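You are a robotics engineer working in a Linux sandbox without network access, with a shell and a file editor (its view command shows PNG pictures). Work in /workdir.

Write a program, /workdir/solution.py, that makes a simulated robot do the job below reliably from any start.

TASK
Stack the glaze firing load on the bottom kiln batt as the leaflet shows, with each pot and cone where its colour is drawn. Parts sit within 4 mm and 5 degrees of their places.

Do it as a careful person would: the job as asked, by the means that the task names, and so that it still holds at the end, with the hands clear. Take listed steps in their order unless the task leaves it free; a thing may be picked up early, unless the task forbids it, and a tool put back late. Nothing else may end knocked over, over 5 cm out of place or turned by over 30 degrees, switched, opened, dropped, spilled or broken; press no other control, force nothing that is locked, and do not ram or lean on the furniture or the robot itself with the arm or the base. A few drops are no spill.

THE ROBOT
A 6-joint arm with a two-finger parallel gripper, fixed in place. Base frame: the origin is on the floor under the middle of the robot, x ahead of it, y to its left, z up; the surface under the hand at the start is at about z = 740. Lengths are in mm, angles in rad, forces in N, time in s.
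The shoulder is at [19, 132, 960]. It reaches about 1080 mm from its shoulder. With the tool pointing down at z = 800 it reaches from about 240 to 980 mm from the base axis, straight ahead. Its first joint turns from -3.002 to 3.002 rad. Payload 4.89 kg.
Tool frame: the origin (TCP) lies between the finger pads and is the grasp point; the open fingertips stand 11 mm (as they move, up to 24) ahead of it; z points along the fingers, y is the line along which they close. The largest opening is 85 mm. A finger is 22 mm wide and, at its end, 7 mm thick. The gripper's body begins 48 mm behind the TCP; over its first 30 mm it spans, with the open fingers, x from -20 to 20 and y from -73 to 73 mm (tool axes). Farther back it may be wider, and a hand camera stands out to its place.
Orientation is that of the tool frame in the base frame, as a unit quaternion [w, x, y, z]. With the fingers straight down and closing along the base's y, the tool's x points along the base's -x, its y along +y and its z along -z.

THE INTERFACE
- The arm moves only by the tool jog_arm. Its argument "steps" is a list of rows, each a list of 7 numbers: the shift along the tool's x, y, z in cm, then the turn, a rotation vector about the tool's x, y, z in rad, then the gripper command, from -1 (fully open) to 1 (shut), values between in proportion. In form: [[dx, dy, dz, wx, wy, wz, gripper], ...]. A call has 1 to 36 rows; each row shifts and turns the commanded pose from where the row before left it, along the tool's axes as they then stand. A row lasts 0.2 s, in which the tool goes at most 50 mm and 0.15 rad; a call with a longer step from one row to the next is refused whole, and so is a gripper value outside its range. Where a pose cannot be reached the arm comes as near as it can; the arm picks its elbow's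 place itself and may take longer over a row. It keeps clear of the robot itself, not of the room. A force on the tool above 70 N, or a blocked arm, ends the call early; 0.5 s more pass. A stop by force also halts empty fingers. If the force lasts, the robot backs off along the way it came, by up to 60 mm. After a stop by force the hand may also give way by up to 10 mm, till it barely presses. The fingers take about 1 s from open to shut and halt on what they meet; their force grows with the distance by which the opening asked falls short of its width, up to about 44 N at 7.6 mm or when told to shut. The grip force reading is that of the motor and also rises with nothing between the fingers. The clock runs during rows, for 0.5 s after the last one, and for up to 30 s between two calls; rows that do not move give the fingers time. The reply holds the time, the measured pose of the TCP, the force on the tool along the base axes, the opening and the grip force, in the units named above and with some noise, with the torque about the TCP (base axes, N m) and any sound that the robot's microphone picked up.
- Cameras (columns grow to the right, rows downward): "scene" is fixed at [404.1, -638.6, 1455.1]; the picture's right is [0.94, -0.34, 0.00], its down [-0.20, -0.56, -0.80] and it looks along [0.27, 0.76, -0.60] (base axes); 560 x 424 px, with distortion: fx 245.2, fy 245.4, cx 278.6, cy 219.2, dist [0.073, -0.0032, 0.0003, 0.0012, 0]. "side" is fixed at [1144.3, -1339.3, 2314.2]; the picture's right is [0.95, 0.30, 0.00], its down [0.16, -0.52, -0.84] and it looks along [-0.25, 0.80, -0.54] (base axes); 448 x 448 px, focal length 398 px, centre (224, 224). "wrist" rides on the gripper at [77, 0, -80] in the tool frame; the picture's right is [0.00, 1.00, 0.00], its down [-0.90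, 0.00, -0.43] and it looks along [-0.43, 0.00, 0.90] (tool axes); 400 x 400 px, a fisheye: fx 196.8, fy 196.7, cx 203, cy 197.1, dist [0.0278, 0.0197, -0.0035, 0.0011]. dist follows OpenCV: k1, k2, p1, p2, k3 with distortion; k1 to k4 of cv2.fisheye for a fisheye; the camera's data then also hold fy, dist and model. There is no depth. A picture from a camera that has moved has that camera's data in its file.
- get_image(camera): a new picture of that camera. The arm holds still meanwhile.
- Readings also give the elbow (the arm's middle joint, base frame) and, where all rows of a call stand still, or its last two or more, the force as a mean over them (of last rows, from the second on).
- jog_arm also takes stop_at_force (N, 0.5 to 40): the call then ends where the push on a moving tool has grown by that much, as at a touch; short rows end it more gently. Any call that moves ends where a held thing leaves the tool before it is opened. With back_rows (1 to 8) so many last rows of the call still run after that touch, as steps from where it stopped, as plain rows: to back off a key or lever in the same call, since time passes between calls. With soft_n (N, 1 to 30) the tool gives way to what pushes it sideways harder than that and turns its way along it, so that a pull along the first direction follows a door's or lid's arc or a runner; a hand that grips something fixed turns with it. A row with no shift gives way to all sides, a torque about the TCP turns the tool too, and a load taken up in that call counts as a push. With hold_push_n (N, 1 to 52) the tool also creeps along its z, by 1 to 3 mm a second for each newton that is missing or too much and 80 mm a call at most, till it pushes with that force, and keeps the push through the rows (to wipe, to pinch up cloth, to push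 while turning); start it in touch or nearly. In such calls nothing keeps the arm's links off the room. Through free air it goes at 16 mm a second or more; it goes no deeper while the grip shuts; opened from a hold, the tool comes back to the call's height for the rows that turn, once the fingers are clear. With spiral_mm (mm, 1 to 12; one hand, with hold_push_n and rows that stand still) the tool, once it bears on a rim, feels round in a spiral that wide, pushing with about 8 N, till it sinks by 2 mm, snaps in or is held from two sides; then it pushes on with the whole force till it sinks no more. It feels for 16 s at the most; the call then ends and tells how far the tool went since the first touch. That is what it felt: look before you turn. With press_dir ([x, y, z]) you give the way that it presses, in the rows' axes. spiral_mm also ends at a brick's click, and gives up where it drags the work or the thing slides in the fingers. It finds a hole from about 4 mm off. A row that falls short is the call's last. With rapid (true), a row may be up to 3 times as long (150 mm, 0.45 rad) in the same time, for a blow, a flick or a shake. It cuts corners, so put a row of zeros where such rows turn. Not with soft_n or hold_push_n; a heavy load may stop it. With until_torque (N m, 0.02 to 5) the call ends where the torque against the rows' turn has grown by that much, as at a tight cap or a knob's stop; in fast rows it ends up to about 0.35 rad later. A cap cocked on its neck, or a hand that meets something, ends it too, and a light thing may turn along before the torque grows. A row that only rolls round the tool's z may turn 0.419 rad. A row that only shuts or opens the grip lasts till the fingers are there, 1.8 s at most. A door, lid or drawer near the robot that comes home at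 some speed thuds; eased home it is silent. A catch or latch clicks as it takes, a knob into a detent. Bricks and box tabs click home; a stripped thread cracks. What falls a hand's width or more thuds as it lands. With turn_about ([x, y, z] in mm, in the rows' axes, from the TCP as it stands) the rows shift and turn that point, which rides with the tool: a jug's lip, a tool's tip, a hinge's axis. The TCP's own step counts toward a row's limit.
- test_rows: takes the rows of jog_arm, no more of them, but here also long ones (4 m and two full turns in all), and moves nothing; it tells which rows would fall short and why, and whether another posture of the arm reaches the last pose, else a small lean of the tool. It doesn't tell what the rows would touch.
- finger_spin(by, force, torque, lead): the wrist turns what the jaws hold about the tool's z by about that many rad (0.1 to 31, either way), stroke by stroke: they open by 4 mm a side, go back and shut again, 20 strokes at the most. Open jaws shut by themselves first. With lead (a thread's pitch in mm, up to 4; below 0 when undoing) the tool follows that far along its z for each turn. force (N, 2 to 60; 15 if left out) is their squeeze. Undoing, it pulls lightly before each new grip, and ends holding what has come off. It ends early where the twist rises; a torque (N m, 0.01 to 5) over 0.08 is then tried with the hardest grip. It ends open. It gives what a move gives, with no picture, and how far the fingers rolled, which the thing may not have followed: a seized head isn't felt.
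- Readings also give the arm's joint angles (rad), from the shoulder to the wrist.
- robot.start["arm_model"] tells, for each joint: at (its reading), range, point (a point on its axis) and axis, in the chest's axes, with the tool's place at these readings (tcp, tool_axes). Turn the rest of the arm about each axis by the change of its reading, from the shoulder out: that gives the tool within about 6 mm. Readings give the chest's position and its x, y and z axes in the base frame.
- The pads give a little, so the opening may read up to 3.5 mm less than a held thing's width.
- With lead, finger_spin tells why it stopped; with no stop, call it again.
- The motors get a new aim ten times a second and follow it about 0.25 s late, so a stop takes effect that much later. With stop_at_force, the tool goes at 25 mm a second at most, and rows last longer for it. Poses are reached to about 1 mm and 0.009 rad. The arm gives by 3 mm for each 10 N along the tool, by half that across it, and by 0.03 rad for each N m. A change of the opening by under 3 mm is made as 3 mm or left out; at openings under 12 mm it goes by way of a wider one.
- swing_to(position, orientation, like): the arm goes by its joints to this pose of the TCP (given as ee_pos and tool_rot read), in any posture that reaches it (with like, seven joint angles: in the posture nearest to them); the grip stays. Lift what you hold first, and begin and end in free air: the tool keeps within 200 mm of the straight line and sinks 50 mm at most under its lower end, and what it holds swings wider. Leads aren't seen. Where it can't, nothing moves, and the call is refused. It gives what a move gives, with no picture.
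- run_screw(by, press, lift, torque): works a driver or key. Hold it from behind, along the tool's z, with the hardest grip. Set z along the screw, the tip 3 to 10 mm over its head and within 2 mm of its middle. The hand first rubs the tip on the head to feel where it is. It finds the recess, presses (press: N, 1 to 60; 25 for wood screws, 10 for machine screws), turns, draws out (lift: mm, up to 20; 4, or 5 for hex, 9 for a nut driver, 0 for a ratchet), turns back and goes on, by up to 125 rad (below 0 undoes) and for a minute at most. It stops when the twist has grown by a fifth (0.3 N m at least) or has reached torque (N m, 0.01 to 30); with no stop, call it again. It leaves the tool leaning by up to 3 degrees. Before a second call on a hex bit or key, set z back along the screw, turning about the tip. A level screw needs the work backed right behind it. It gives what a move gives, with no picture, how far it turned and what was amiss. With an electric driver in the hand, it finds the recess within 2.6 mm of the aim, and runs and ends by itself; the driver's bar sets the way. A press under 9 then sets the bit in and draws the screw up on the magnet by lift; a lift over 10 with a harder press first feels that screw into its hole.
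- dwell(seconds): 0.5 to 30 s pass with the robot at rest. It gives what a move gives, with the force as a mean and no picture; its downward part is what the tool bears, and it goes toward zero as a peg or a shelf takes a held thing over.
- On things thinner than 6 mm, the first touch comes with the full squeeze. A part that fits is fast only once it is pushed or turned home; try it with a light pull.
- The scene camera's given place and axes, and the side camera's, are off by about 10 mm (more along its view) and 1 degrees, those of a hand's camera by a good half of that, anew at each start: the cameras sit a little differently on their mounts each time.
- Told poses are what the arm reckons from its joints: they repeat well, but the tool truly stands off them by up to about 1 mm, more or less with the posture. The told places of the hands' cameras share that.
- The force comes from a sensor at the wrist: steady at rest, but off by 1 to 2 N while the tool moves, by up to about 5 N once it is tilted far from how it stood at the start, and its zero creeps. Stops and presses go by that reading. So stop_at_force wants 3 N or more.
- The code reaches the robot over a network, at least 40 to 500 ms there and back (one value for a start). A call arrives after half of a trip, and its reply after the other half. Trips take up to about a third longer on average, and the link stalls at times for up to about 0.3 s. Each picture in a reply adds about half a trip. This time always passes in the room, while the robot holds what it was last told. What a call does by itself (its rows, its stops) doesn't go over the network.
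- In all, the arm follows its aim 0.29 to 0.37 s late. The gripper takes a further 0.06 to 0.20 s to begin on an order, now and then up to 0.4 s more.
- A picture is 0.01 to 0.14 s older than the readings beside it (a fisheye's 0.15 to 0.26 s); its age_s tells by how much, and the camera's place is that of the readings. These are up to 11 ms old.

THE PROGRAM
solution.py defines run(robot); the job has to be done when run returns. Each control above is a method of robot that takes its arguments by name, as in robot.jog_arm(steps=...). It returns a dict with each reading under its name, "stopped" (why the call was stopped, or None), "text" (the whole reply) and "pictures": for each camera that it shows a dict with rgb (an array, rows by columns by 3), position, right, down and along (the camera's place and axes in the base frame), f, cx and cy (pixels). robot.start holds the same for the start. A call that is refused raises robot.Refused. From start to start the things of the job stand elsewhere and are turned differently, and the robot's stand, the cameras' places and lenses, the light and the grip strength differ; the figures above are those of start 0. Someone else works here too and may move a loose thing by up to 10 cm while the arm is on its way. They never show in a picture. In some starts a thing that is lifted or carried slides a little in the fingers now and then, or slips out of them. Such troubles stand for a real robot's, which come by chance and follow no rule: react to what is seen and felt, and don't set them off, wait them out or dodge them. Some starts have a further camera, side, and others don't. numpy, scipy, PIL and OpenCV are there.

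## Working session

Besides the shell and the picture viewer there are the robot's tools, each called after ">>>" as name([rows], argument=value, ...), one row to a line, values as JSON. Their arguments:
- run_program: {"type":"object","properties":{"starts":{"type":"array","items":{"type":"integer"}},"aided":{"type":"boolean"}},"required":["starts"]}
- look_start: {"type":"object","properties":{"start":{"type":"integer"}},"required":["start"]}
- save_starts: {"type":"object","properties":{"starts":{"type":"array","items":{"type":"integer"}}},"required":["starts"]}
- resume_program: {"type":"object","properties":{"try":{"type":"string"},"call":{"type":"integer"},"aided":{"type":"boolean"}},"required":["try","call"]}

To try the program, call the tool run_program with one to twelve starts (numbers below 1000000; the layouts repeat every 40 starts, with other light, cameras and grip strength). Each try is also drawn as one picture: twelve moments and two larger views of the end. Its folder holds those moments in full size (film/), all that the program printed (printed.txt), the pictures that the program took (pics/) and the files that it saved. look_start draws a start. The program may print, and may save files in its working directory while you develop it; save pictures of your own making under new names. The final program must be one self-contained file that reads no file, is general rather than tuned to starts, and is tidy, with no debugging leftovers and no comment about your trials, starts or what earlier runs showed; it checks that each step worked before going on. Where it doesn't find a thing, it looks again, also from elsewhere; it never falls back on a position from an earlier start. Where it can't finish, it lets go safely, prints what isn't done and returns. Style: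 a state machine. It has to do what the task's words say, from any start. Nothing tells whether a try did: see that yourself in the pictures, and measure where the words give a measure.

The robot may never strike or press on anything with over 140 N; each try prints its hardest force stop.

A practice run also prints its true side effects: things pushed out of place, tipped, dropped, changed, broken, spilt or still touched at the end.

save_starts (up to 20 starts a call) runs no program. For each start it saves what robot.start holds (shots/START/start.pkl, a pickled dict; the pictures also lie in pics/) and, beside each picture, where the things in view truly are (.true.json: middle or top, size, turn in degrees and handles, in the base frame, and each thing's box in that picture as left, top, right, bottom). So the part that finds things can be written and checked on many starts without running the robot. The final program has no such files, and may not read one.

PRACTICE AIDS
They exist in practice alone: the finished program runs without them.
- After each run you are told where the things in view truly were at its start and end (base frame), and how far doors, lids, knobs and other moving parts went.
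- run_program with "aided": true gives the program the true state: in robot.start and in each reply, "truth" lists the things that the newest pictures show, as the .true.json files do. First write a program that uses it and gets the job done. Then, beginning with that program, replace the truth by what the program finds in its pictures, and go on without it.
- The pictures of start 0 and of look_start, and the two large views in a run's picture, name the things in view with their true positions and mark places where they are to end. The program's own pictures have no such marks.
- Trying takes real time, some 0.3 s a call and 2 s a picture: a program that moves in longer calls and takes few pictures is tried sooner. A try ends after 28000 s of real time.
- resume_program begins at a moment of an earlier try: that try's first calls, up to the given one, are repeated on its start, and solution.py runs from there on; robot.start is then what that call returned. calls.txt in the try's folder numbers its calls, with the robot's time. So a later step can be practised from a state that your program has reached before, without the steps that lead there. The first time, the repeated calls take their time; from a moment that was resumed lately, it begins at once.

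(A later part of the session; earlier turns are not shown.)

>>> run_program(starts=[1226,1181,1178,1168,1169,1184,1185,1266], aided=true)

```text
start 1226: the program ran to its end; ended at 830 s after 325 calls; force stops 0; side effects: none; picture: runs/023_start1226/film.png
truly, at the start (base frame, mm): bottom kiln batt middle [870.0, 76.0, 750.0], turned 160.0 degrees; kiln prop middle [551.0, -340.0, 776.0], turned -35.0 degrees; round setter middle [992.0, -333.0, 754.0], turned -77.0 degrees; kiln prop middle [730.0, -226.0, 785.0], turned -170.0 degrees; round setter middle [864.0, -123.0, 754.0], turned -17.0 degrees; kiln prop middle [716.0, -77.0, 776.0], turned 114.0 degrees; round setter middle [965.0, -197.0, 754.0], turned 4.0 degrees; blue thumb pot middle [796.0, -235.0, 771.0], turned 27.0 degrees; yellow thumb pot middle [801.0, -333.0, 771.0], turned 92.0 degrees; teal thumb pot middle [912.0, -316.0, 771.0], turned 44.0 degrees; pink thumb pot middle [879.0, -242.0, 771.0], turned 92.0 degrees; green thumb pot middle [780.0, -162.0, 771.0], turned 119.0 degrees; perforated shelf middle [770.0, 333.0, 773.0], turned 92.0 degrees; cone holder middle [960.0, 425.0, 757.0], turned 106.0 degrees; red firing cone middle [885.0, 398.0, 779.0], turned 92.0 degrees; white firing cone middle [890.0, 278.0, 779.0], turned 92.0 degrees
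truly, at the end (base frame, mm): bottom kiln batt middle [870.0, 76.0, 750.0], turned 160.0 degrees; kiln prop middle [973.0, 100.0, 788.0], turned -48.0 degrees; round setter middle [882.0, 107.0, 757.0], turned -4.0 degrees; kiln prop middle [807.0, 159.0, 788.0], turned -143.0 degrees; round setter middle [916.0, 24.0, 757.0], turned -13.0 degrees; kiln prop middle [851.0, 21.0, 788.0], turned 104.0 degrees; round setter middle [802.0, 64.0, 757.0], turned 25.0 degrees; blue thumb pot middle [917.0, 24.0, 779.0], turned 41.0 degrees; yellow thumb pot middle [883.0, 109.0, 779.0], turned 119.0 degrees; teal thumb pot middle [803.0, 64.0, 779.0], turned 67.0 degrees; pink thumb pot middle [920.0, 20.0, 848.0], turned 117.0 degrees; green thumb pot middle [797.0, 62.0, 848.0], turned 129.0 degrees; perforated shelf middle [870.0, 74.0, 822.0], turned 160.0 degrees; cone holder middle [887.0, 120.0, 834.0], turned 160.0 degrees; red firing cone middle [922.0, 106.0, 860.0], turned 41.0 degrees; white firing cone middle [889.0, 118.0, 860.0], turned 41.0 degrees
The load is stacked.
calls 325 real 2223 cpu 166

start 1181: the program ran to its end; ended at 1021 s after 365 calls; force stops 0; side effects: none; picture: runs/023_start1181/film.png
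truly, at the start (base frame, mm): bottom kiln batt middle [806.0, 135.0, 750.0], turned 180.0 degrees; kiln prop middle [558.0, -215.0, 776.0], turned -131.0 degrees; round setter middle [917.0, -244.0, 754.0], turned -127.0 degrees; kiln prop middle [474.0, -96.0, 776.0], turned 156.0 degrees; round setter middle [924.0, -141.0, 754.0], turned -76.0 degrees; kiln prop middle [655.0, 227.0, 776.0], turned -143.0 degrees; round setter middle [809.0, -2.0, 752.0], turned 8.0 degrees; blue thumb pot middle [728.0, -24.0, 771.0], turned -6.0 degrees; yellow thumb pot middle [729.0, -224.0, 771.0], turned 88.0 degrees; teal thumb pot middle [810.0, -226.0, 771.0], turned 88.0 degrees; pink thumb pot middle [842.0, -137.0, 771.0], turned 156.0 degrees; green thumb pot middle [729.0, -144.0, 771.0], turned -126.0 degrees; perforated shelf middle [724.0, 421.0, 773.0], turned 100.0 degrees; cone holder middle [938.0, 509.0, 757.0], turned -76.0 degrees; red firing cone middle [828.0, 501.0, 779.0], turned 100.0 degrees; white firing cone middle [850.0, 383.0, 779.0], turned 100.0 degrees
truly, at the end (base frame, mm): bottom kiln batt middle [806.0, 135.0, 750.0], turned 180.0 degrees; kiln prop middle [895.0, 193.0, 788.0], turned -40.0 degrees; kiln prop middle [806.0, 78.0, 788.0], turned 174.0 degrees; round setter middle [746.0, 105.0, 757.0], turned -64.0 degrees; kiln prop middle [719.0, 194.0, 788.0], turned -151.0 degrees; round setter middle [866.0, 103.0, 757.0], turned 8.0 degrees; blue thumb pot middle [866.0, 104.0, 779.0], turned 3.0 degrees; teal thumb pot middle [746.0, 104.0, 779.0], turned 107.0 degrees; pink thumb pot middle [872.0, 99.0, 848.0], turned 167.0 degrees; green thumb pot middle [741.0, 100.0, 848.0], turned -100.0 degrees; perforated shelf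 middle [807.0, 136.0, 822.0], turned 180.0 degrees; cone holder middle [806.0, 185.0, 834.0], turned -180.0 degrees; red firing cone middle [843.0, 184.0, 860.0], turned 59.0 degrees; white firing cone middle [808.0, 184.0, 860.0], turned 61.0 degrees; grey firing cone middle [770.0, 184.0, 860.0], turned 60.0 degrees; ware board middle [798.0, 434.0, 754.0], turned 100.0 degrees
carry: stopped in row 1: the held thing left the tool; the commanded pose is now the measured one
The load is stacked.
calls 365 real 2520 cpu 143

start 1178: the program ran to its end; ended at 1094 s after 386 calls; force stops 0; side effects: none; picture: runs/023_start1178/film.png
truly, at the start (base frame, mm): bottom kiln batt middle [529.0, 624.0, 750.0], turned -135.0 degrees; kiln prop middle [728.0, 257.0, 785.0], turned -119.0 degrees; round setter middle [898.0, 492.0, 754.0], turned 49.0 degrees; kiln prop middle [695.0, 315.0, 785.0], turned -80.0 degrees; round setter middle [786.0, 614.0, 754.0], turned -91.0 degrees; kiln prop middle [534.0, 446.0, 776.0], turned -91.0 degrees; round setter middle [795.0, 437.0, 754.0], turned 99.0 degrees; blue thumb pot middle [719.0, 518.0, 771.0], turned 135.0 degrees; yellow thumb pot middle [777.0, 319.0, 771.0], turned 135.0 degrees; teal thumb pot middle [715.0, 395.0, 771.0], turned -86.0 degrees; pink thumb pot middle [860.0, 373.0, 771.0], turned -19.0 degrees; green thumb pot middle [641.0, 474.0, 771.0], turned 65.0 degrees; perforated shelf middle [316.0, 749.0, 773.0], turned 137.0 degrees; cone holder middle [440.0, 948.0, 757.0], turned 16.0 degrees; red firing cone middle [352.0, 875.0, 779.0], turned 137.0 degrees; white firing cone middle [440.0, 793.0, 779.0], turned 137.0 degrees
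truly, at the end (base frame, mm): bottom kiln batt middle [529.0, 624.0, 750.0], turned -135.0 degrees; kiln prop middle [551.0, 728.0, 788.0], turned -89.0 degrees; round setter middle [503.0, 650.0, 757.0], turned 123.0 degrees; kiln prop middle [425.0, 604.0, 788.0], turned -43.0 degrees; round setter middle [594.0, 644.0, 757.0], turned -78.0 degrees; kiln prop middle [570.0, 584.0, 788.0], turned -90.0 degrees; round setter middle [508.0, 560.0, 757.0], turned 125.0 degrees; blue thumb pot middle [594.0, 644.0, 779.0], turned 151.0 degrees; yellow thumb pot middle [504.0, 650.0, 779.0], turned 163.0 degrees; teal thumb pot middle [509.0, 559.0, 779.0], turned -65.0 degrees; pink thumb pot middle [601.0, 645.0, 848.0], turned 7.0 degrees; green thumb pot middle [506.0, 552.0, 848.0], turned 73.0 degrees; perforated shelf middle [528.0, 624.0, 822.0], turned -135.0 degrees; cone holder middle [494.0, 658.0, 834.0], turned -136.0 degrees; red firing cone middle [521.0, 683.0, 860.0], turned 104.0 degrees; white firing cone middle [495.0, 658.0, 860.0], turned 104.0 degrees
overview: the leaflet wasn't found
choose: there is no grip for step 8: grey cone at [36.0, 0.0] on the holder
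choose: there is no grip for step 8: grey cone at [36.0, 0.0] on the holder
choose: there is no grip for step 8: grey cone at [36.0, 0.0] on the holder
The load is stacked.
calls 386 real 2719 cpu 337

start 1168: the program ran to its end; ended at 849 s after 347 calls; force stops 0; side effects: none; picture: runs/023_start1168/film.png
truly, at the start (base frame, mm): bottom kiln batt middle [841.0, 116.0, 750.0], turned 3.0 degrees; kiln prop middle [598.0, -283.0, 776.0], turned 40.0 degrees; round setter middle [955.0, -268.0, 754.0], turned 90.0 degrees; kiln prop middle [685.0, -162.0, 785.0], turned 7.0 degrees; round setter middle [955.0, -180.0, 754.0], turned 90.0 degrees; kiln prop middle [682.0, -98.0, 785.0], turned 64.0 degrees; round setter middle [952.0, -52.0, 754.0], turned 18.0 degrees; blue thumb pot middle [870.0, -82.0, 771.0], turned -53.0 degrees; yellow thumb pot middle [793.0, -268.0, 771.0], turned 90.0 degrees; teal thumb pot middle [874.0, -268.0, 771.0], turned 90.0 degrees; pink thumb pot middle [874.0, -180.0, 771.0], turned 90.0 degrees; green thumb pot middle [775.0, -158.0, 771.0], turned 86.0 degrees; perforated shelf middle [769.0, 428.0, 773.0], turned 87.0 degrees; cone holder middle [996.0, 427.0, 757.0], turned -163.0 degrees; red firing cone middle [890.0, 482.0, 779.0], turned 87.0 degrees; white firing cone middle [883.0, 363.0, 779.0], turned 87.0 degrees
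truly, at the end (base frame, mm): bottom kiln batt middle [841.0, 116.0, 750.0], turned 3.0 degrees; kiln prop middle [838.0, 174.0, 788.0], turned 90.0 degrees; round setter middle [780.0, 145.0, 757.0], turned 129.0 degrees; kiln prop middle [931.0, 62.0, 788.0], turned 34.0 degrees; round setter middle [899.0, 151.0, 757.0], turned 108.0 degrees; kiln prop middle [756.0, 54.0, 788.0], turned 84.0 degrees; round setter middle [842.0, 80.0, 757.0], turned 22.0 degrees; blue thumb pot middle [779.0, 145.0, 779.0], turned -41.0 degrees; yellow thumb pot middle [842.0, 80.0, 779.0], turned 118.0 degrees; teal thumb pot middle [899.0, 151.0, 779.0], turned 122.0 degrees; pink thumb pot middle [773.0, 149.0, 848.0], turned 118.0 degrees; green thumb pot middle [904.0, 155.0, 848.0], turned 114.0 degrees; perforated shelf middle [840.0, 116.0, 822.0], turned 3.0 degrees; cone holder middle [843.0, 69.0, 834.0], turned -178.0 degrees; red firing cone middle [808.0, 68.0, 860.0], turned 123.0 degrees; white firing cone middle [844.0, 70.0, 860.0], turned 123.0 degrees
pick: the fingers shut to 39 mm on the pot
The load is stacked.
calls 347 real 2146 cpu 129

start 1169: the program ran to its end; ended at 883 s after 335 calls; force stops 0; side effects: none; picture: runs/023_start1169/film.png
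truly, at the start (base frame, mm): bottom kiln batt middle [850.0, 179.0, 750.0], turned 175.0 degrees; kiln prop middle [548.0, -235.0, 776.0], turned 23.0 degrees; round setter middle [942.0, -213.0, 754.0], turned 165.0 degrees; kiln prop middle [603.0, -101.0, 753.0], turned -94.0 degrees; round setter middle [892.0, -127.0, 754.0], turned 3.0 degrees; kiln prop middle [651.0, 124.0, 776.0], turned -172.0 degrees; round setter middle [945.0, 2.0, 754.0], turned 129.0 degrees; blue thumb pot middle [829.0, -14.0, 771.0], turned 142.0 degrees; yellow thumb pot middle [760.0, -228.0, 771.0], turned -164.0 degrees; teal thumb pot middle [835.0, -211.0, 771.0], turned 89.0 degrees; pink thumb pot middle [809.0, -135.0, 771.0], turned 61.0 degrees; green thumb pot middle [758.0, -34.0, 771.0], turned 89.0 degrees; perforated shelf middle [710.0, 434.0, 773.0], turned 95.0 degrees; cone holder middle [928.0, 519.0, 757.0], turned -100.0 degrees; red firing cone middle [822.0, 503.0, 779.0], turned 95.0 degrees; white firing cone middle [832.0, 383.0, 779.0], turned 95.0 degrees
truly, at the end (base frame, mm): bottom kiln batt middle [850.0, 179.0, 750.0], turned 175.0 degrees; kiln prop middle [844.0, 121.0, 788.0], turned 67.0 degrees; round setter middle [852.0, 216.0, 757.0], turned -175.0 degrees; kiln prop middle [942.0, 229.0, 788.0], turned -16.0 degrees; round setter middle [786.0, 153.0, 757.0], turned 18.0 degrees; kiln prop middle [767.0, 244.0, 788.0], turned -167.0 degrees; round setter middle [905.0, 143.0, 757.0], turned 136.0 degrees; blue thumb pot middle [906.0, 142.0, 779.0], turned 149.0 degrees; yellow thumb pot middle [853.0, 216.0, 779.0], turned -133.0 degrees; teal thumb pot middle [787.0, 152.0, 779.0], turned 112.0 degrees; pink thumb pot middle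 [911.0, 138.0, 848.0], turned 86.0 degrees; green thumb pot middle [779.0, 149.0, 848.0], turned 101.0 degrees; perforated shelf middle [849.0, 180.0, 822.0], turned 175.0 degrees; cone holder middle [853.0, 228.0, 834.0], turned 176.0 degrees; red firing cone middle [889.0, 224.0, 860.0], turned 57.0 degrees; white firing cone middle [853.0, 227.0, 860.0], turned 57.0 degrees
The load is stacked.
calls 335 real 2326 cpu 157

start 1184: the program ran to its end; ended at 815 s after 345 calls; force stops 0; side effects: none; picture: runs/023_start1184/film.png
truly, at the start (base frame, mm): bottom kiln batt middle [757.0, -18.0, 750.0], turned -164.0 degrees; kiln prop middle [583.0, -370.0, 776.0], turned -78.0 degrees; round setter middle [905.0, -368.0, 754.0], turned 90.0 degrees; kiln prop middle [592.0, -320.0, 776.0], turned 114.0 degrees; round setter middle [953.0, -280.0, 754.0], turned -159.0 degrees; kiln prop middle [662.0, -192.0, 785.0], turned 90.0 degrees; round setter middle [856.0, -199.0, 754.0], turned -12.0 degrees; blue thumb pot middle [764.0, -282.0, 771.0], turned 173.0 degrees; yellow thumb pot middle [743.0, -368.0, 771.0], turned 90.0 degrees; teal thumb pot middle [809.0, -377.0, 771.0], turned -95.0 degrees; pink thumb pot middle [860.0, -305.0, 771.0], turned 175.0 degrees; green thumb pot middle [787.0, -183.0, 771.0], turned -98.0 degrees; perforated shelf middle [723.0, 289.0, 773.0], turned 87.0 degrees; cone holder middle [929.0, 363.0, 757.0], turned 131.0 degrees; red firing cone middle [843.0, 342.0, 779.0], turned 87.0 degrees; white firing cone middle [836.0, 222.0, 779.0], turned 87.0 degrees
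truly, at the end (base frame, mm): bottom kiln batt middle [757.0, -18.0, 750.0], turned -164.0 degrees; round setter middle [748.0, 17.0, 757.0], turned 107.0 degrees; kiln prop middle [656.0, 15.0, 788.0], turned 151.0 degrees; round setter middle [708.0, -65.0, 757.0], turned -57.0 degrees; kiln prop middle [773.0, -74.0, 788.0], turned 91.0 degrees; teal thumb pot middle [708.0, -64.0, 779.0], turned -76.0 degrees; pink thumb pot middle [830.0, -35.0, 848.0], turned -169.0 degrees; green thumb pot middle [703.0, -70.0, 848.0], turned -92.0 degrees; perforated shelf middle [758.0, -17.0, 822.0], turned -164.0 degrees; cone holder middle [743.0, 28.0, 834.0], turned 16.0 degrees; red firing cone middle [776.0, 36.0, 860.0], turned -45.0 degrees; white firing cone middle [744.0, 27.0, 860.0], turned 76.0 degrees; grey firing cone middle [710.0, 18.0, 860.0], turned 75.0 degrees; leaflet middle [471.0, 9.0, 873.0], turned 91.0 degrees; ware board middle [798.0, 284.0, 754.0], turned 87.0 degrees; ware board middle [790.0, -280.0, 744.0], turned 90.0 degrees
pick: the fingers shut to 39 mm on the pot
The load is stacked.
calls 345 real 2158 cpu 147

start 1185: the program ran to its end; ended at 977 s after 354 calls; force stops 0; side effects: none; picture: runs/023_start1185/film.png
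truly, at the start (base frame, mm): bottom kiln batt middle [751.0, 164.0, 750.0], turned 99.0 degrees; kiln prop middle [647.0, -218.0, 785.0], turned -139.0 degrees; round setter middle [943.0, -218.0, 754.0], turned -176.0 degrees; kiln prop middle [514.0, -166.0, 776.0], turned 153.0 degrees; round setter middle [905.0, -130.0, 754.0], turned 90.0 degrees; kiln prop middle [666.0, -61.0, 785.0], turned -86.0 degrees; round setter middle [940.0, -46.0, 754.0], turned -88.0 degrees; blue thumb pot middle [834.0, -63.0, 771.0], turned 178.0 degrees; yellow thumb pot middle [797.0, -249.0, 771.0], turned 61.0 degrees; teal thumb pot middle [871.0, -229.0, 771.0], turned 175.0 degrees; pink thumb pot middle [780.0, -138.0, 771.0], turned -174.0 degrees; green thumb pot middle [763.0, -70.0, 771.0], turned 113.0 degrees; perforated shelf middle [714.0, 467.0, 773.0], turned 86.0 degrees; cone holder middle [940.0, 482.0, 757.0], turned -102.0 degrees; red firing cone middle [835.0, 520.0, 779.0], turned 86.0 degrees; white firing cone middle [827.0, 400.0, 779.0], turned 86.0 degrees
truly, at the end (base frame, mm): bottom kiln batt middle [751.0, 164.0, 750.0], turned 99.0 degrees; kiln prop middle [795.0, 260.0, 788.0], turned -98.0 degrees; round setter middle [709.0, 218.0, 757.0], turned -153.0 degrees; kiln prop middle [693.0, 155.0, 788.0], turned 170.0 degrees; round setter middle [786.0, 170.0, 757.0], turned 110.0 degrees; kiln prop middle [822.0, 86.0, 788.0], turned -77.0 degrees; round setter middle [728.0, 101.0, 757.0], turned -75.0 degrees; blue thumb pot middle [729.0, 100.0, 779.0], turned -173.0 degrees; yellow thumb pot middle [786.0, 169.0, 779.0], turned 90.0 degrees; teal thumb pot middle [710.0, 218.0, 779.0], turned -151.0 degrees; pink thumb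 pot middle [726.0, 95.0, 848.0], turned -153.0 degrees; green thumb pot middle [704.0, 224.0, 848.0], turned 142.0 degrees; perforated shelf middle [750.0, 163.0, 822.0], turned 99.0 degrees; cone holder middle [797.0, 171.0, 834.0], turned -81.0 degrees; red firing cone middle [802.0, 135.0, 860.0], turned -23.0 degrees; white firing cone middle [799.0, 171.0, 860.0], turned 100.0 degrees
pick: stopped in row 1: the held thing left the tool; the commanded pose is now the measured one
The load is stacked.
calls 354 real 2415 cpu 144

start 1266: the program ran to its end; ended at 1088 s after 376 calls; force stops 0; side effects: none; picture: runs/023_start1266/film.png
truly, at the start (base frame, mm): bottom kiln batt middle [870.0, 76.0, 750.0], turned 160.0 degrees; kiln prop middle [551.0, -340.0, 776.0], turned -35.0 degrees; round setter middle [992.0, -332.0, 754.0], turned -77.0 degrees; kiln prop middle [730.0, -226.0, 785.0], turned -170.0 degrees; round setter middle [864.0, -123.0, 754.0], turned -17.0 degrees; kiln prop middle [716.0, -77.0, 776.0], turned 114.0 degrees; round setter middle [965.0, -197.0, 754.0], turned 4.0 degrees; blue thumb pot middle [796.0, -235.0, 771.0], turned 27.0 degrees; yellow thumb pot middle [802.0, -333.0, 771.0], turned 92.0 degrees; teal thumb pot middle [913.0, -316.0, 771.0], turned 44.0 degrees; pink thumb pot middle [880.0, -242.0, 771.0], turned 92.0 degrees; green thumb pot middle [780.0, -161.0, 771.0], turned 119.0 degrees; perforated shelf middle [770.0, 333.0, 773.0], turned 92.0 degrees; cone holder middle [960.0, 425.0, 757.0], turned 106.0 degrees; red firing cone middle [885.0, 398.0, 779.0], turned 92.0 degrees; white firing cone middle [890.0, 278.0, 779.0], turned 92.0 degrees
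truly, at the end (base frame, mm): bottom kiln batt middle [870.0, 76.0, 750.0], turned 160.0 degrees; kiln prop middle [972.0, 101.0, 788.0], turned -1.0 degrees; round setter middle [881.0, 108.0, 757.0], turned 2.0 degrees; kiln prop middle [806.0, 160.0, 788.0], turned -145.0 degrees; round setter middle [915.0, 25.0, 757.0], turned -4.0 degrees; kiln prop middle [850.0, 21.0, 788.0], turned 97.0 degrees; round setter middle [802.0, 66.0, 757.0], turned 16.0 degrees; blue thumb pot middle [916.0, 27.0, 779.0], turned 41.0 degrees; yellow thumb pot middle [882.0, 109.0, 779.0], turned 120.0 degrees; teal thumb pot middle [801.0, 65.0, 779.0], turned 72.0 degrees; pink thumb pot middle [919.0, 19.0, 848.0], turned 112.0 degrees; green thumb pot middle [795.0, 63.0, 848.0], turned 139.0 degrees; perforated shelf middle [869.0, 75.0, 822.0], turned 161.0 degrees; cone holder middle [885.0, 120.0, 834.0], turned 161.0 degrees; red firing cone middle [919.0, 107.0, 860.0], turned 41.0 degrees; white firing cone middle [886.0, 118.0, 860.0], turned 39.0 degrees
The load is stacked.
calls 376 real 2676 cpu 179
```

```bash
cd /workdir; export OMP_NUM_THREADS=1 OPENBLAS_NUM_THREADS=1; ls runs | tail -20; python t_end.py runs/023_* 2>&1 | tail -60
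```

```text
020_start1095
020_start1101
020_start1106
021_start1128
021_start1131
021_start1138
021_start1141
021_start1146
021_start1155
021_start1156
021_start1186
022_start1128
023_start1168
023_start1169
023_start1178
023_start1181
023_start1184
023_start1185
023_start1226
023_start1266
runs/023_start1168 15 worst (1.6, 'white') dz 0 turn (1, 'holder') tilt 0
runs/023_start1169 15 worst (3.4, 'white') dz 0 turn (2, 'white') tilt 0
runs/023_start1178 15 worst (2.3, 'white') dz 0 turn (1, 'white') tilt 0
runs/023_start1181 15 worst (2.4, 'red') dz 0 turn (1, 'white') tilt 0
runs/023_start1184 15 worst (2.1, 'white') dz 0 turn (1, 'red') tilt 0
runs/023_start1185 15 worst (1.9, 'white') dz 0 turn (2, 'red') tilt 0
runs/023_start1226 15 worst (3.1, 'green') dz 0 turn (1, 'white') tilt 0
runs/023_start1266 15 worst (2.7, 'red') dz 0 turn (1, 'white') tilt 0
```

```bash
cd /workdir; cat runs/023_start1178/notes.txt | tail -80; ls runs/023_start1178
```

```text
313 2153 == RELEASE
315 2164 == CHECK
316 2165 track holder <0.3 -0.1 -0.0 y-0.3 t0.0> 0.65 150
316 2165 check <0.2 -0.3 -0.0 y-120.0 t0.0> 0.69 55
316 2165 == CHOOSE
316 2166 plan step 8: grey cone at [36.0, 0.0] on the holder <581.6 734.3 748.9 y15.5 t10.1> inf None
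316 2204 plan aside cone inf None
316 PRINT choose: there is no grip for step 8: grey cone at [36.0, 0.0] on the holder
316 2204 == RECOVER
316 2204 == SEEK
322 2281 track shelf <0.6 0.4 0.0 y0.0 t0.0> 0.49 856
322 2281 review step 6: pink pot at [-66.0, 36.0] on the shelf <-0.4 -0.7 0.0 y-3.5 t0.0> 0.55 298
322 2281 review step 6: green pot at [66.0, 36.0] on the shelf <1.8 -1.2 0.0 y4.7 t0.0> 0.60 206
322 2282 review step 7: terracotta holder at [0.0, -48.0] on the shelf <-0.5 -0.1 0.0 y0.1 t0.0> 0.56 440
322 2282 review step 8: red cone at [-36.0, 0.0] on the holder <0.9 0.1 0.0 y1.4 t0.0> 0.61 144
322 2282 review step 8: white cone at [0.0, 0.0] on the holder <0.8 -0.6 0.0 y-2.4 t0.0> 0.47 165
322 2282 recheck grey cone <595.3 718.7 744.0 y12.9 t18.3> 0.27 118 0.20
322 2284 found grey cone <606.4 710.0 740.2 y14.8 t9.1> 0.28 112 False
322 2284 candidates grey cone (<597.2 711.5 741.9 y-134.6 t87.0> 0.37 0.53) (<606.4 710.0 740.2 y14.8 t9.1> 0.45 0.61) (<400.7 826.9 750.1 y7.5 t10.1> 0.67 0.40) (<595.3 718.7 744.0 y12.9 t18.3> 0.59 0.46)
322 2284 == CHOOSE
322 2284 plan step 8: grey cone at [36.0, 0.0] on the holder <606.4 710.0 740.2 y14.8 t9.1> inf None
322 2329 plan aside cone inf None
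322 PRINT choose: there is no grip for step 8: grey cone at [36.0, 0.0] on the holder
322 2329 == RECOVER
322 2329 == SEEK
329 2396 track shelf <0.1 -0.3 0.0 y0.1 t0.0> 0.58 837
329 2396 review step 6: pink pot at [-66.0, 36.0] on the shelf <-0.5 0.0 0.0 y-3.5 t0.0> 0.59 316
329 2397 review step 6: green pot at [66.0, 36.0] on the shelf <1.9 -1.0 0.0 y-2.0 t0.0> 0.76 71
329 2397 review step 7: terracotta holder at [0.0, -48.0] on the shelf <-0.4 -0.1 0.0 y-0.5 t0.0> 0.66 361
329 2397 review step 8: red cone at [-36.0, 0.0] on the holder <0.5 0.1 0.0 y-2.4 t0.0> 0.64 141
329 2397 review step 8: white cone at [0.0, 0.0] on the holder <-0.0 0.4 0.0 y1.4 t0.0> 0.58 133
329 2397 recheck grey cone <601.4 717.8 754.1 y14.1 t26.4> 0.27 183 0.15
329 2400 found grey cone <601.4 717.8 754.1 y14.1 t26.4> 0.27 183 False
329 2400 candidates grey cone (<629.1 685.0 746.3 y47.9 t93.3> 0.45 0.67) (<519.5 784.1 730.9 y138.6 t81.8> 0.60 0.52) (<605.2 709.8 736.6 y-133.4 t79.0> 0.50 0.62) (<598.3 718.9 737.8 y14.4 t17.9> 0.54 0.50) (<614.0 701.9 735.4 y13.4 t16.5> 0.58 0.68) (<601.4 717.8 754.1 y14.1 t26.4> 0.51 0.54)
329 2400 == CHOOSE
329 2400 plan step 8: grey cone at [36.0, 0.0] on the holder <601.4 717.8 754.1 y14.1 t26.4> inf None
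329 2444 plan aside cone inf None
329 PRINT choose: there is no grip for step 8: grey cone at [36.0, 0.0] on the holder
329 2444 == RECOVER
329 2444 == SEEK
336 2503 track shelf <-0.1 -0.1 0.0 y0.0 t0.0> 0.52 852
336 2503 review step 6: pink pot at [-66.0, 36.0] on the shelf <-0.3 -0.0 0.0 y3.9 t0.0> 0.56 355
336 2503 review step 6: green pot at [66.0, 36.0] on the shelf <2.0 -1.1 0.0 y-0.0 t0.0> 0.72 191
336 2503 review step 7: terracotta holder at [0.0, -48.0] on the shelf <-0.2 0.2 0.0 y-0.3 t0.0> 0.64 260
336 2503 review step 8: red cone at [-36.0, 0.0] on the holder <0.6 0.1 0.0 y-2.4 t0.0> 0.66 155
336 2504 review step 8: white cone at [0.0, 0.0] on the holder <0.2 0.1 0.0 y-0.4 t0.0> 0.60 118
336 2504 recheck grey cone <592.4 729.2 759.8 y32.5 t65.9> 0.08 244 0.06
336 2506 candidates grey cone (<593.9 716.1 738.5 y-135.8 t85.9> 0.49 0.52) (<607.0 703.0 734.2 y-134.0 t73.4> 0.54 0.51) (<616.4 693.5 736.7 y44.4 t82.6> 0.49 0.49)
336 2506 == SURVEY
356 2586 found grey cone <392.4 832.5 749.0 y139.4 t0.0> 0.35 124 True
356 2586 candidates grey cone (<390.3 831.7 748.7 y145.1 t2.7> 0.74 0.50) (<381.2 671.0 826.1 y-52.6 t98.1> 0.43 0.45) (<-187.1 903.2 732.8 y-46.7 t84.6> 0.41 0.46)
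356 2586 == CHOOSE
356 2588 plan step 8: grey cone at [36.0, 0.0] on the holder <392.4 832.5 749.0 y139.4 t0.0> 2.73 (15.00 None 0.00 4.00 0.14 5.24 [1.03 1.12 0.79 2.04 1.52 -0.35])
356 2588 == LOCATE
358 2600 locate [0.30 -0.46 -0.00] 0.66 0.51 55 (0.52)
358 2600 == PICK
361 2611 gripped <1.0 0.1 0.0 y0.0 t0.2> [0.50 0.00 -0.10] 13.60 38.80
363 2619 == CARRY
364 2628 == PLACE
365 2630 in hand True [-1.47 0.55 -0.01] -0.08 0.67 26 13.60
365 2630 track holder <-0.7 0.1 -0.0 y-0.9 t0.0> 0.70 84
367 2639 in hand True [0.07 -0.23 0.00] -0.06 0.60 27 13.60
367 2639 track holder <-0.2 -0.6 -0.0 y0.8 t0.0> 0.75 55
370 2663 probe 0 True [-1.03 -0.17 0.59] [0.00 0.70 0.60]
370 2663 == RELEASE
372 2670 == CHECK
373 2671 track holder <1.3 -0.3 0.0 y-0.6 t0.0> 0.63 131
373 2671 check <-0.4 -0.2 0.0 y-120.0 t0.0> 0.71 55
373 2671 == CHOOSE
373 2671 == INSPECT
385 2711 track shelf <-0.3 -0.0 0.1 y-0.1 t0.0> 0.70 2212
385 2711 review step 6: pink pot at [-66.0, 36.0] on the shelf <-0.3 -0.1 0.0 y-7.0 t0.0> 0.61 555
385 2711 review step 6: green pot at [66.0, 36.0] on the shelf <1.0 -0.5 0.0 y-4.8 t0.0> 0.66 652
385 2712 review step 7: terracotta holder at [0.0, -48.0] on the shelf <0.6 -0.8 0.0 y-0.8 t0.0> 0.67 1051
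385 2712 review step 8: red cone at [-36.0, 0.0] on the holder <1.1 -0.0 0.0 y-0.0 t0.0> 0.65 374
385 2712 review step 8: white cone at [0.0, 0.0] on the holder <0.7 -0.3 0.0 y-1.0 t0.0> 0.51 445
385 2712 review step 8: grey cone at [36.0, 0.0] on the holder <0.9 -0.1 0.0 y-0.3 t0.0> 0.56 423
385 2712 == CHOOSE
385 2712 == FINISH
386 PRINT The load is stacked.
calls.txt
film
film.png
log.pkl
notes.txt
pics
printed.txt
solution.py
states.pkl
```

```bash
cd /workdir; grep -n "grey cone\|leaflet" runs/023_start1178/notes.txt | head -40; wc -l src/*
```

```text
2: 13 PRINT overview: the leaflet wasn't found
42: 59  401 found grey cone <392.9 832.1 749.0 y15.0 t0.0> 0.48 313 True
43: 59  401 candidates grey cone (<392.6 831.9 747.9 y14.9 t0.7> 0.58 0.84)
247:229 1556 recheck grey cone <391.4 827.7 745.5 y20.8 t12.8> 0.36 80 0.33
248:229 1558 found grey cone <581.6 734.3 748.9 y15.5 t10.1> 0.54 79 False
249:229 1558 candidates grey cone (<593.6 719.0 772.1 y62.9 t114.8> 0.50 0.76) (<393.3 834.4 749.4 y20.1 t3.1> 0.65 0.53) (<590.5 725.2 742.9 y16.2 t9.4> 0.63 0.84) (<581.6 734.3 748.9 y15.5 t10.1> 0.68 0.79) (<391.4 827.7 745.5 y20.8 t12.8> 0.59 0.61)
328:298 2056 plan step 8: grey cone at [36.0, 0.0] on the holder <581.6 734.3 748.9 y15.5 t10.1> inf None
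346:316 2166 plan step 8: grey cone at [36.0, 0.0] on the holder <581.6 734.3 748.9 y15.5 t10.1> inf None
348:316 PRINT choose: there is no grip for step 8: grey cone at [36.0, 0.0] on the holder
357:322 2282 recheck grey cone <595.3 718.7 744.0 y12.9 t18.3> 0.27 118 0.20
358:322 2284 found grey cone <606.4 710.0 740.2 y14.8 t9.1> 0.28 112 False
359:322 2284 candidates grey cone (<597.2 711.5 741.9 y-134.6 t87.0> 0.37 0.53) (<606.4 710.0 740.2 y14.8 t9.1> 0.45 0.61) (<400.7 826.9 750.1 y7.5 t10.1> 0.67 0.40) (<595.3 718.7 744.0 y12.9 t18.3> 0.59 0.46)
361:322 2284 plan step 8: grey cone at [36.0, 0.0] on the holder <606.4 710.0 740.2 y14.8 t9.1> inf None
363:322 PRINT choose: there is no grip for step 8: grey cone at [36.0, 0.0] on the holder
372:329 2397 recheck grey cone <601.4 717.8 754.1 y14.1 t26.4> 0.27 183 0.15
373:329 2400 found grey cone <601.4 717.8 754.1 y14.1 t26.4> 0.27 183 False
374:329 2400 candidates grey cone (<629.1 685.0 746.3 y47.9 t93.3> 0.45 0.67) (<519.5 784.1 730.9 y138.6 t81.8> 0.60 0.52) (<605.2 709.8 736.6 y-133.4 t79.0> 0.50 0.62) (<598.3 718.9 737.8 y14.4 t17.9> 0.54 0.50) (<614.0 701.9 735.4 y13.4 t16.5> 0.58 0.68) (<601.4 717.8 754.1 y14.1 t26.4> 0.51 0.54)
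376:329 2400 plan step 8: grey cone at [36.0, 0.0] on the holder <601.4 717.8 754.1 y14.1 t26.4> inf None
378:329 PRINT choose: there is no grip for step 8: grey cone at [36.0, 0.0] on the holder
387:336 2504 recheck grey cone <592.4 729.2 759.8 y32.5 t65.9> 0.08 244 0.06
388:336 2506 candidates grey cone (<593.9 716.1 738.5 y-135.8 t85.9> 0.49 0.52) (<607.0 703.0 734.2 y-134.0 t73.4> 0.54 0.51) (<616.4 693.5 736.7 y44.4 t82.6> 0.49 0.49)
390:356 2586 found grey cone <392.4 832.5 749.0 y139.4 t0.0> 0.35 124 True
391:356 2586 candidates grey cone (<390.3 831.7 748.7 y145.1 t2.7> 0.74 0.50) (<381.2 671.0 826.1 y-52.6 t98.1> 0.43 0.45) (<-187.1 903.2 732.8 y-46.7 t84.6> 0.41 0.46)
393:356 2588 plan step 8: grey cone at [36.0, 0.0] on the holder <392.4 832.5 749.0 y139.4 t0.0> 2.73 (15.00 None 0.00 4.00 0.14 5.24 [1.03 1.12 0.79 2.04 1.52 -0.35])
417:385 2712 review step 8: grey cone at [36.0, 0.0] on the holder <0.9 -0.1 0.0 y-0.3 t0.0> 0.56 423
   172 src/a_geo.py
   135 src/b_shape.py
    94 src/c_parts.py
   179 src/d_view.py
   126 src/f_fit.py
   395 src/g_search.py
   366 src/h_plan.py
    73 src/i_arm.py
   334 src/j_bench.py
   570 src/k_job.py
  2444 total
```

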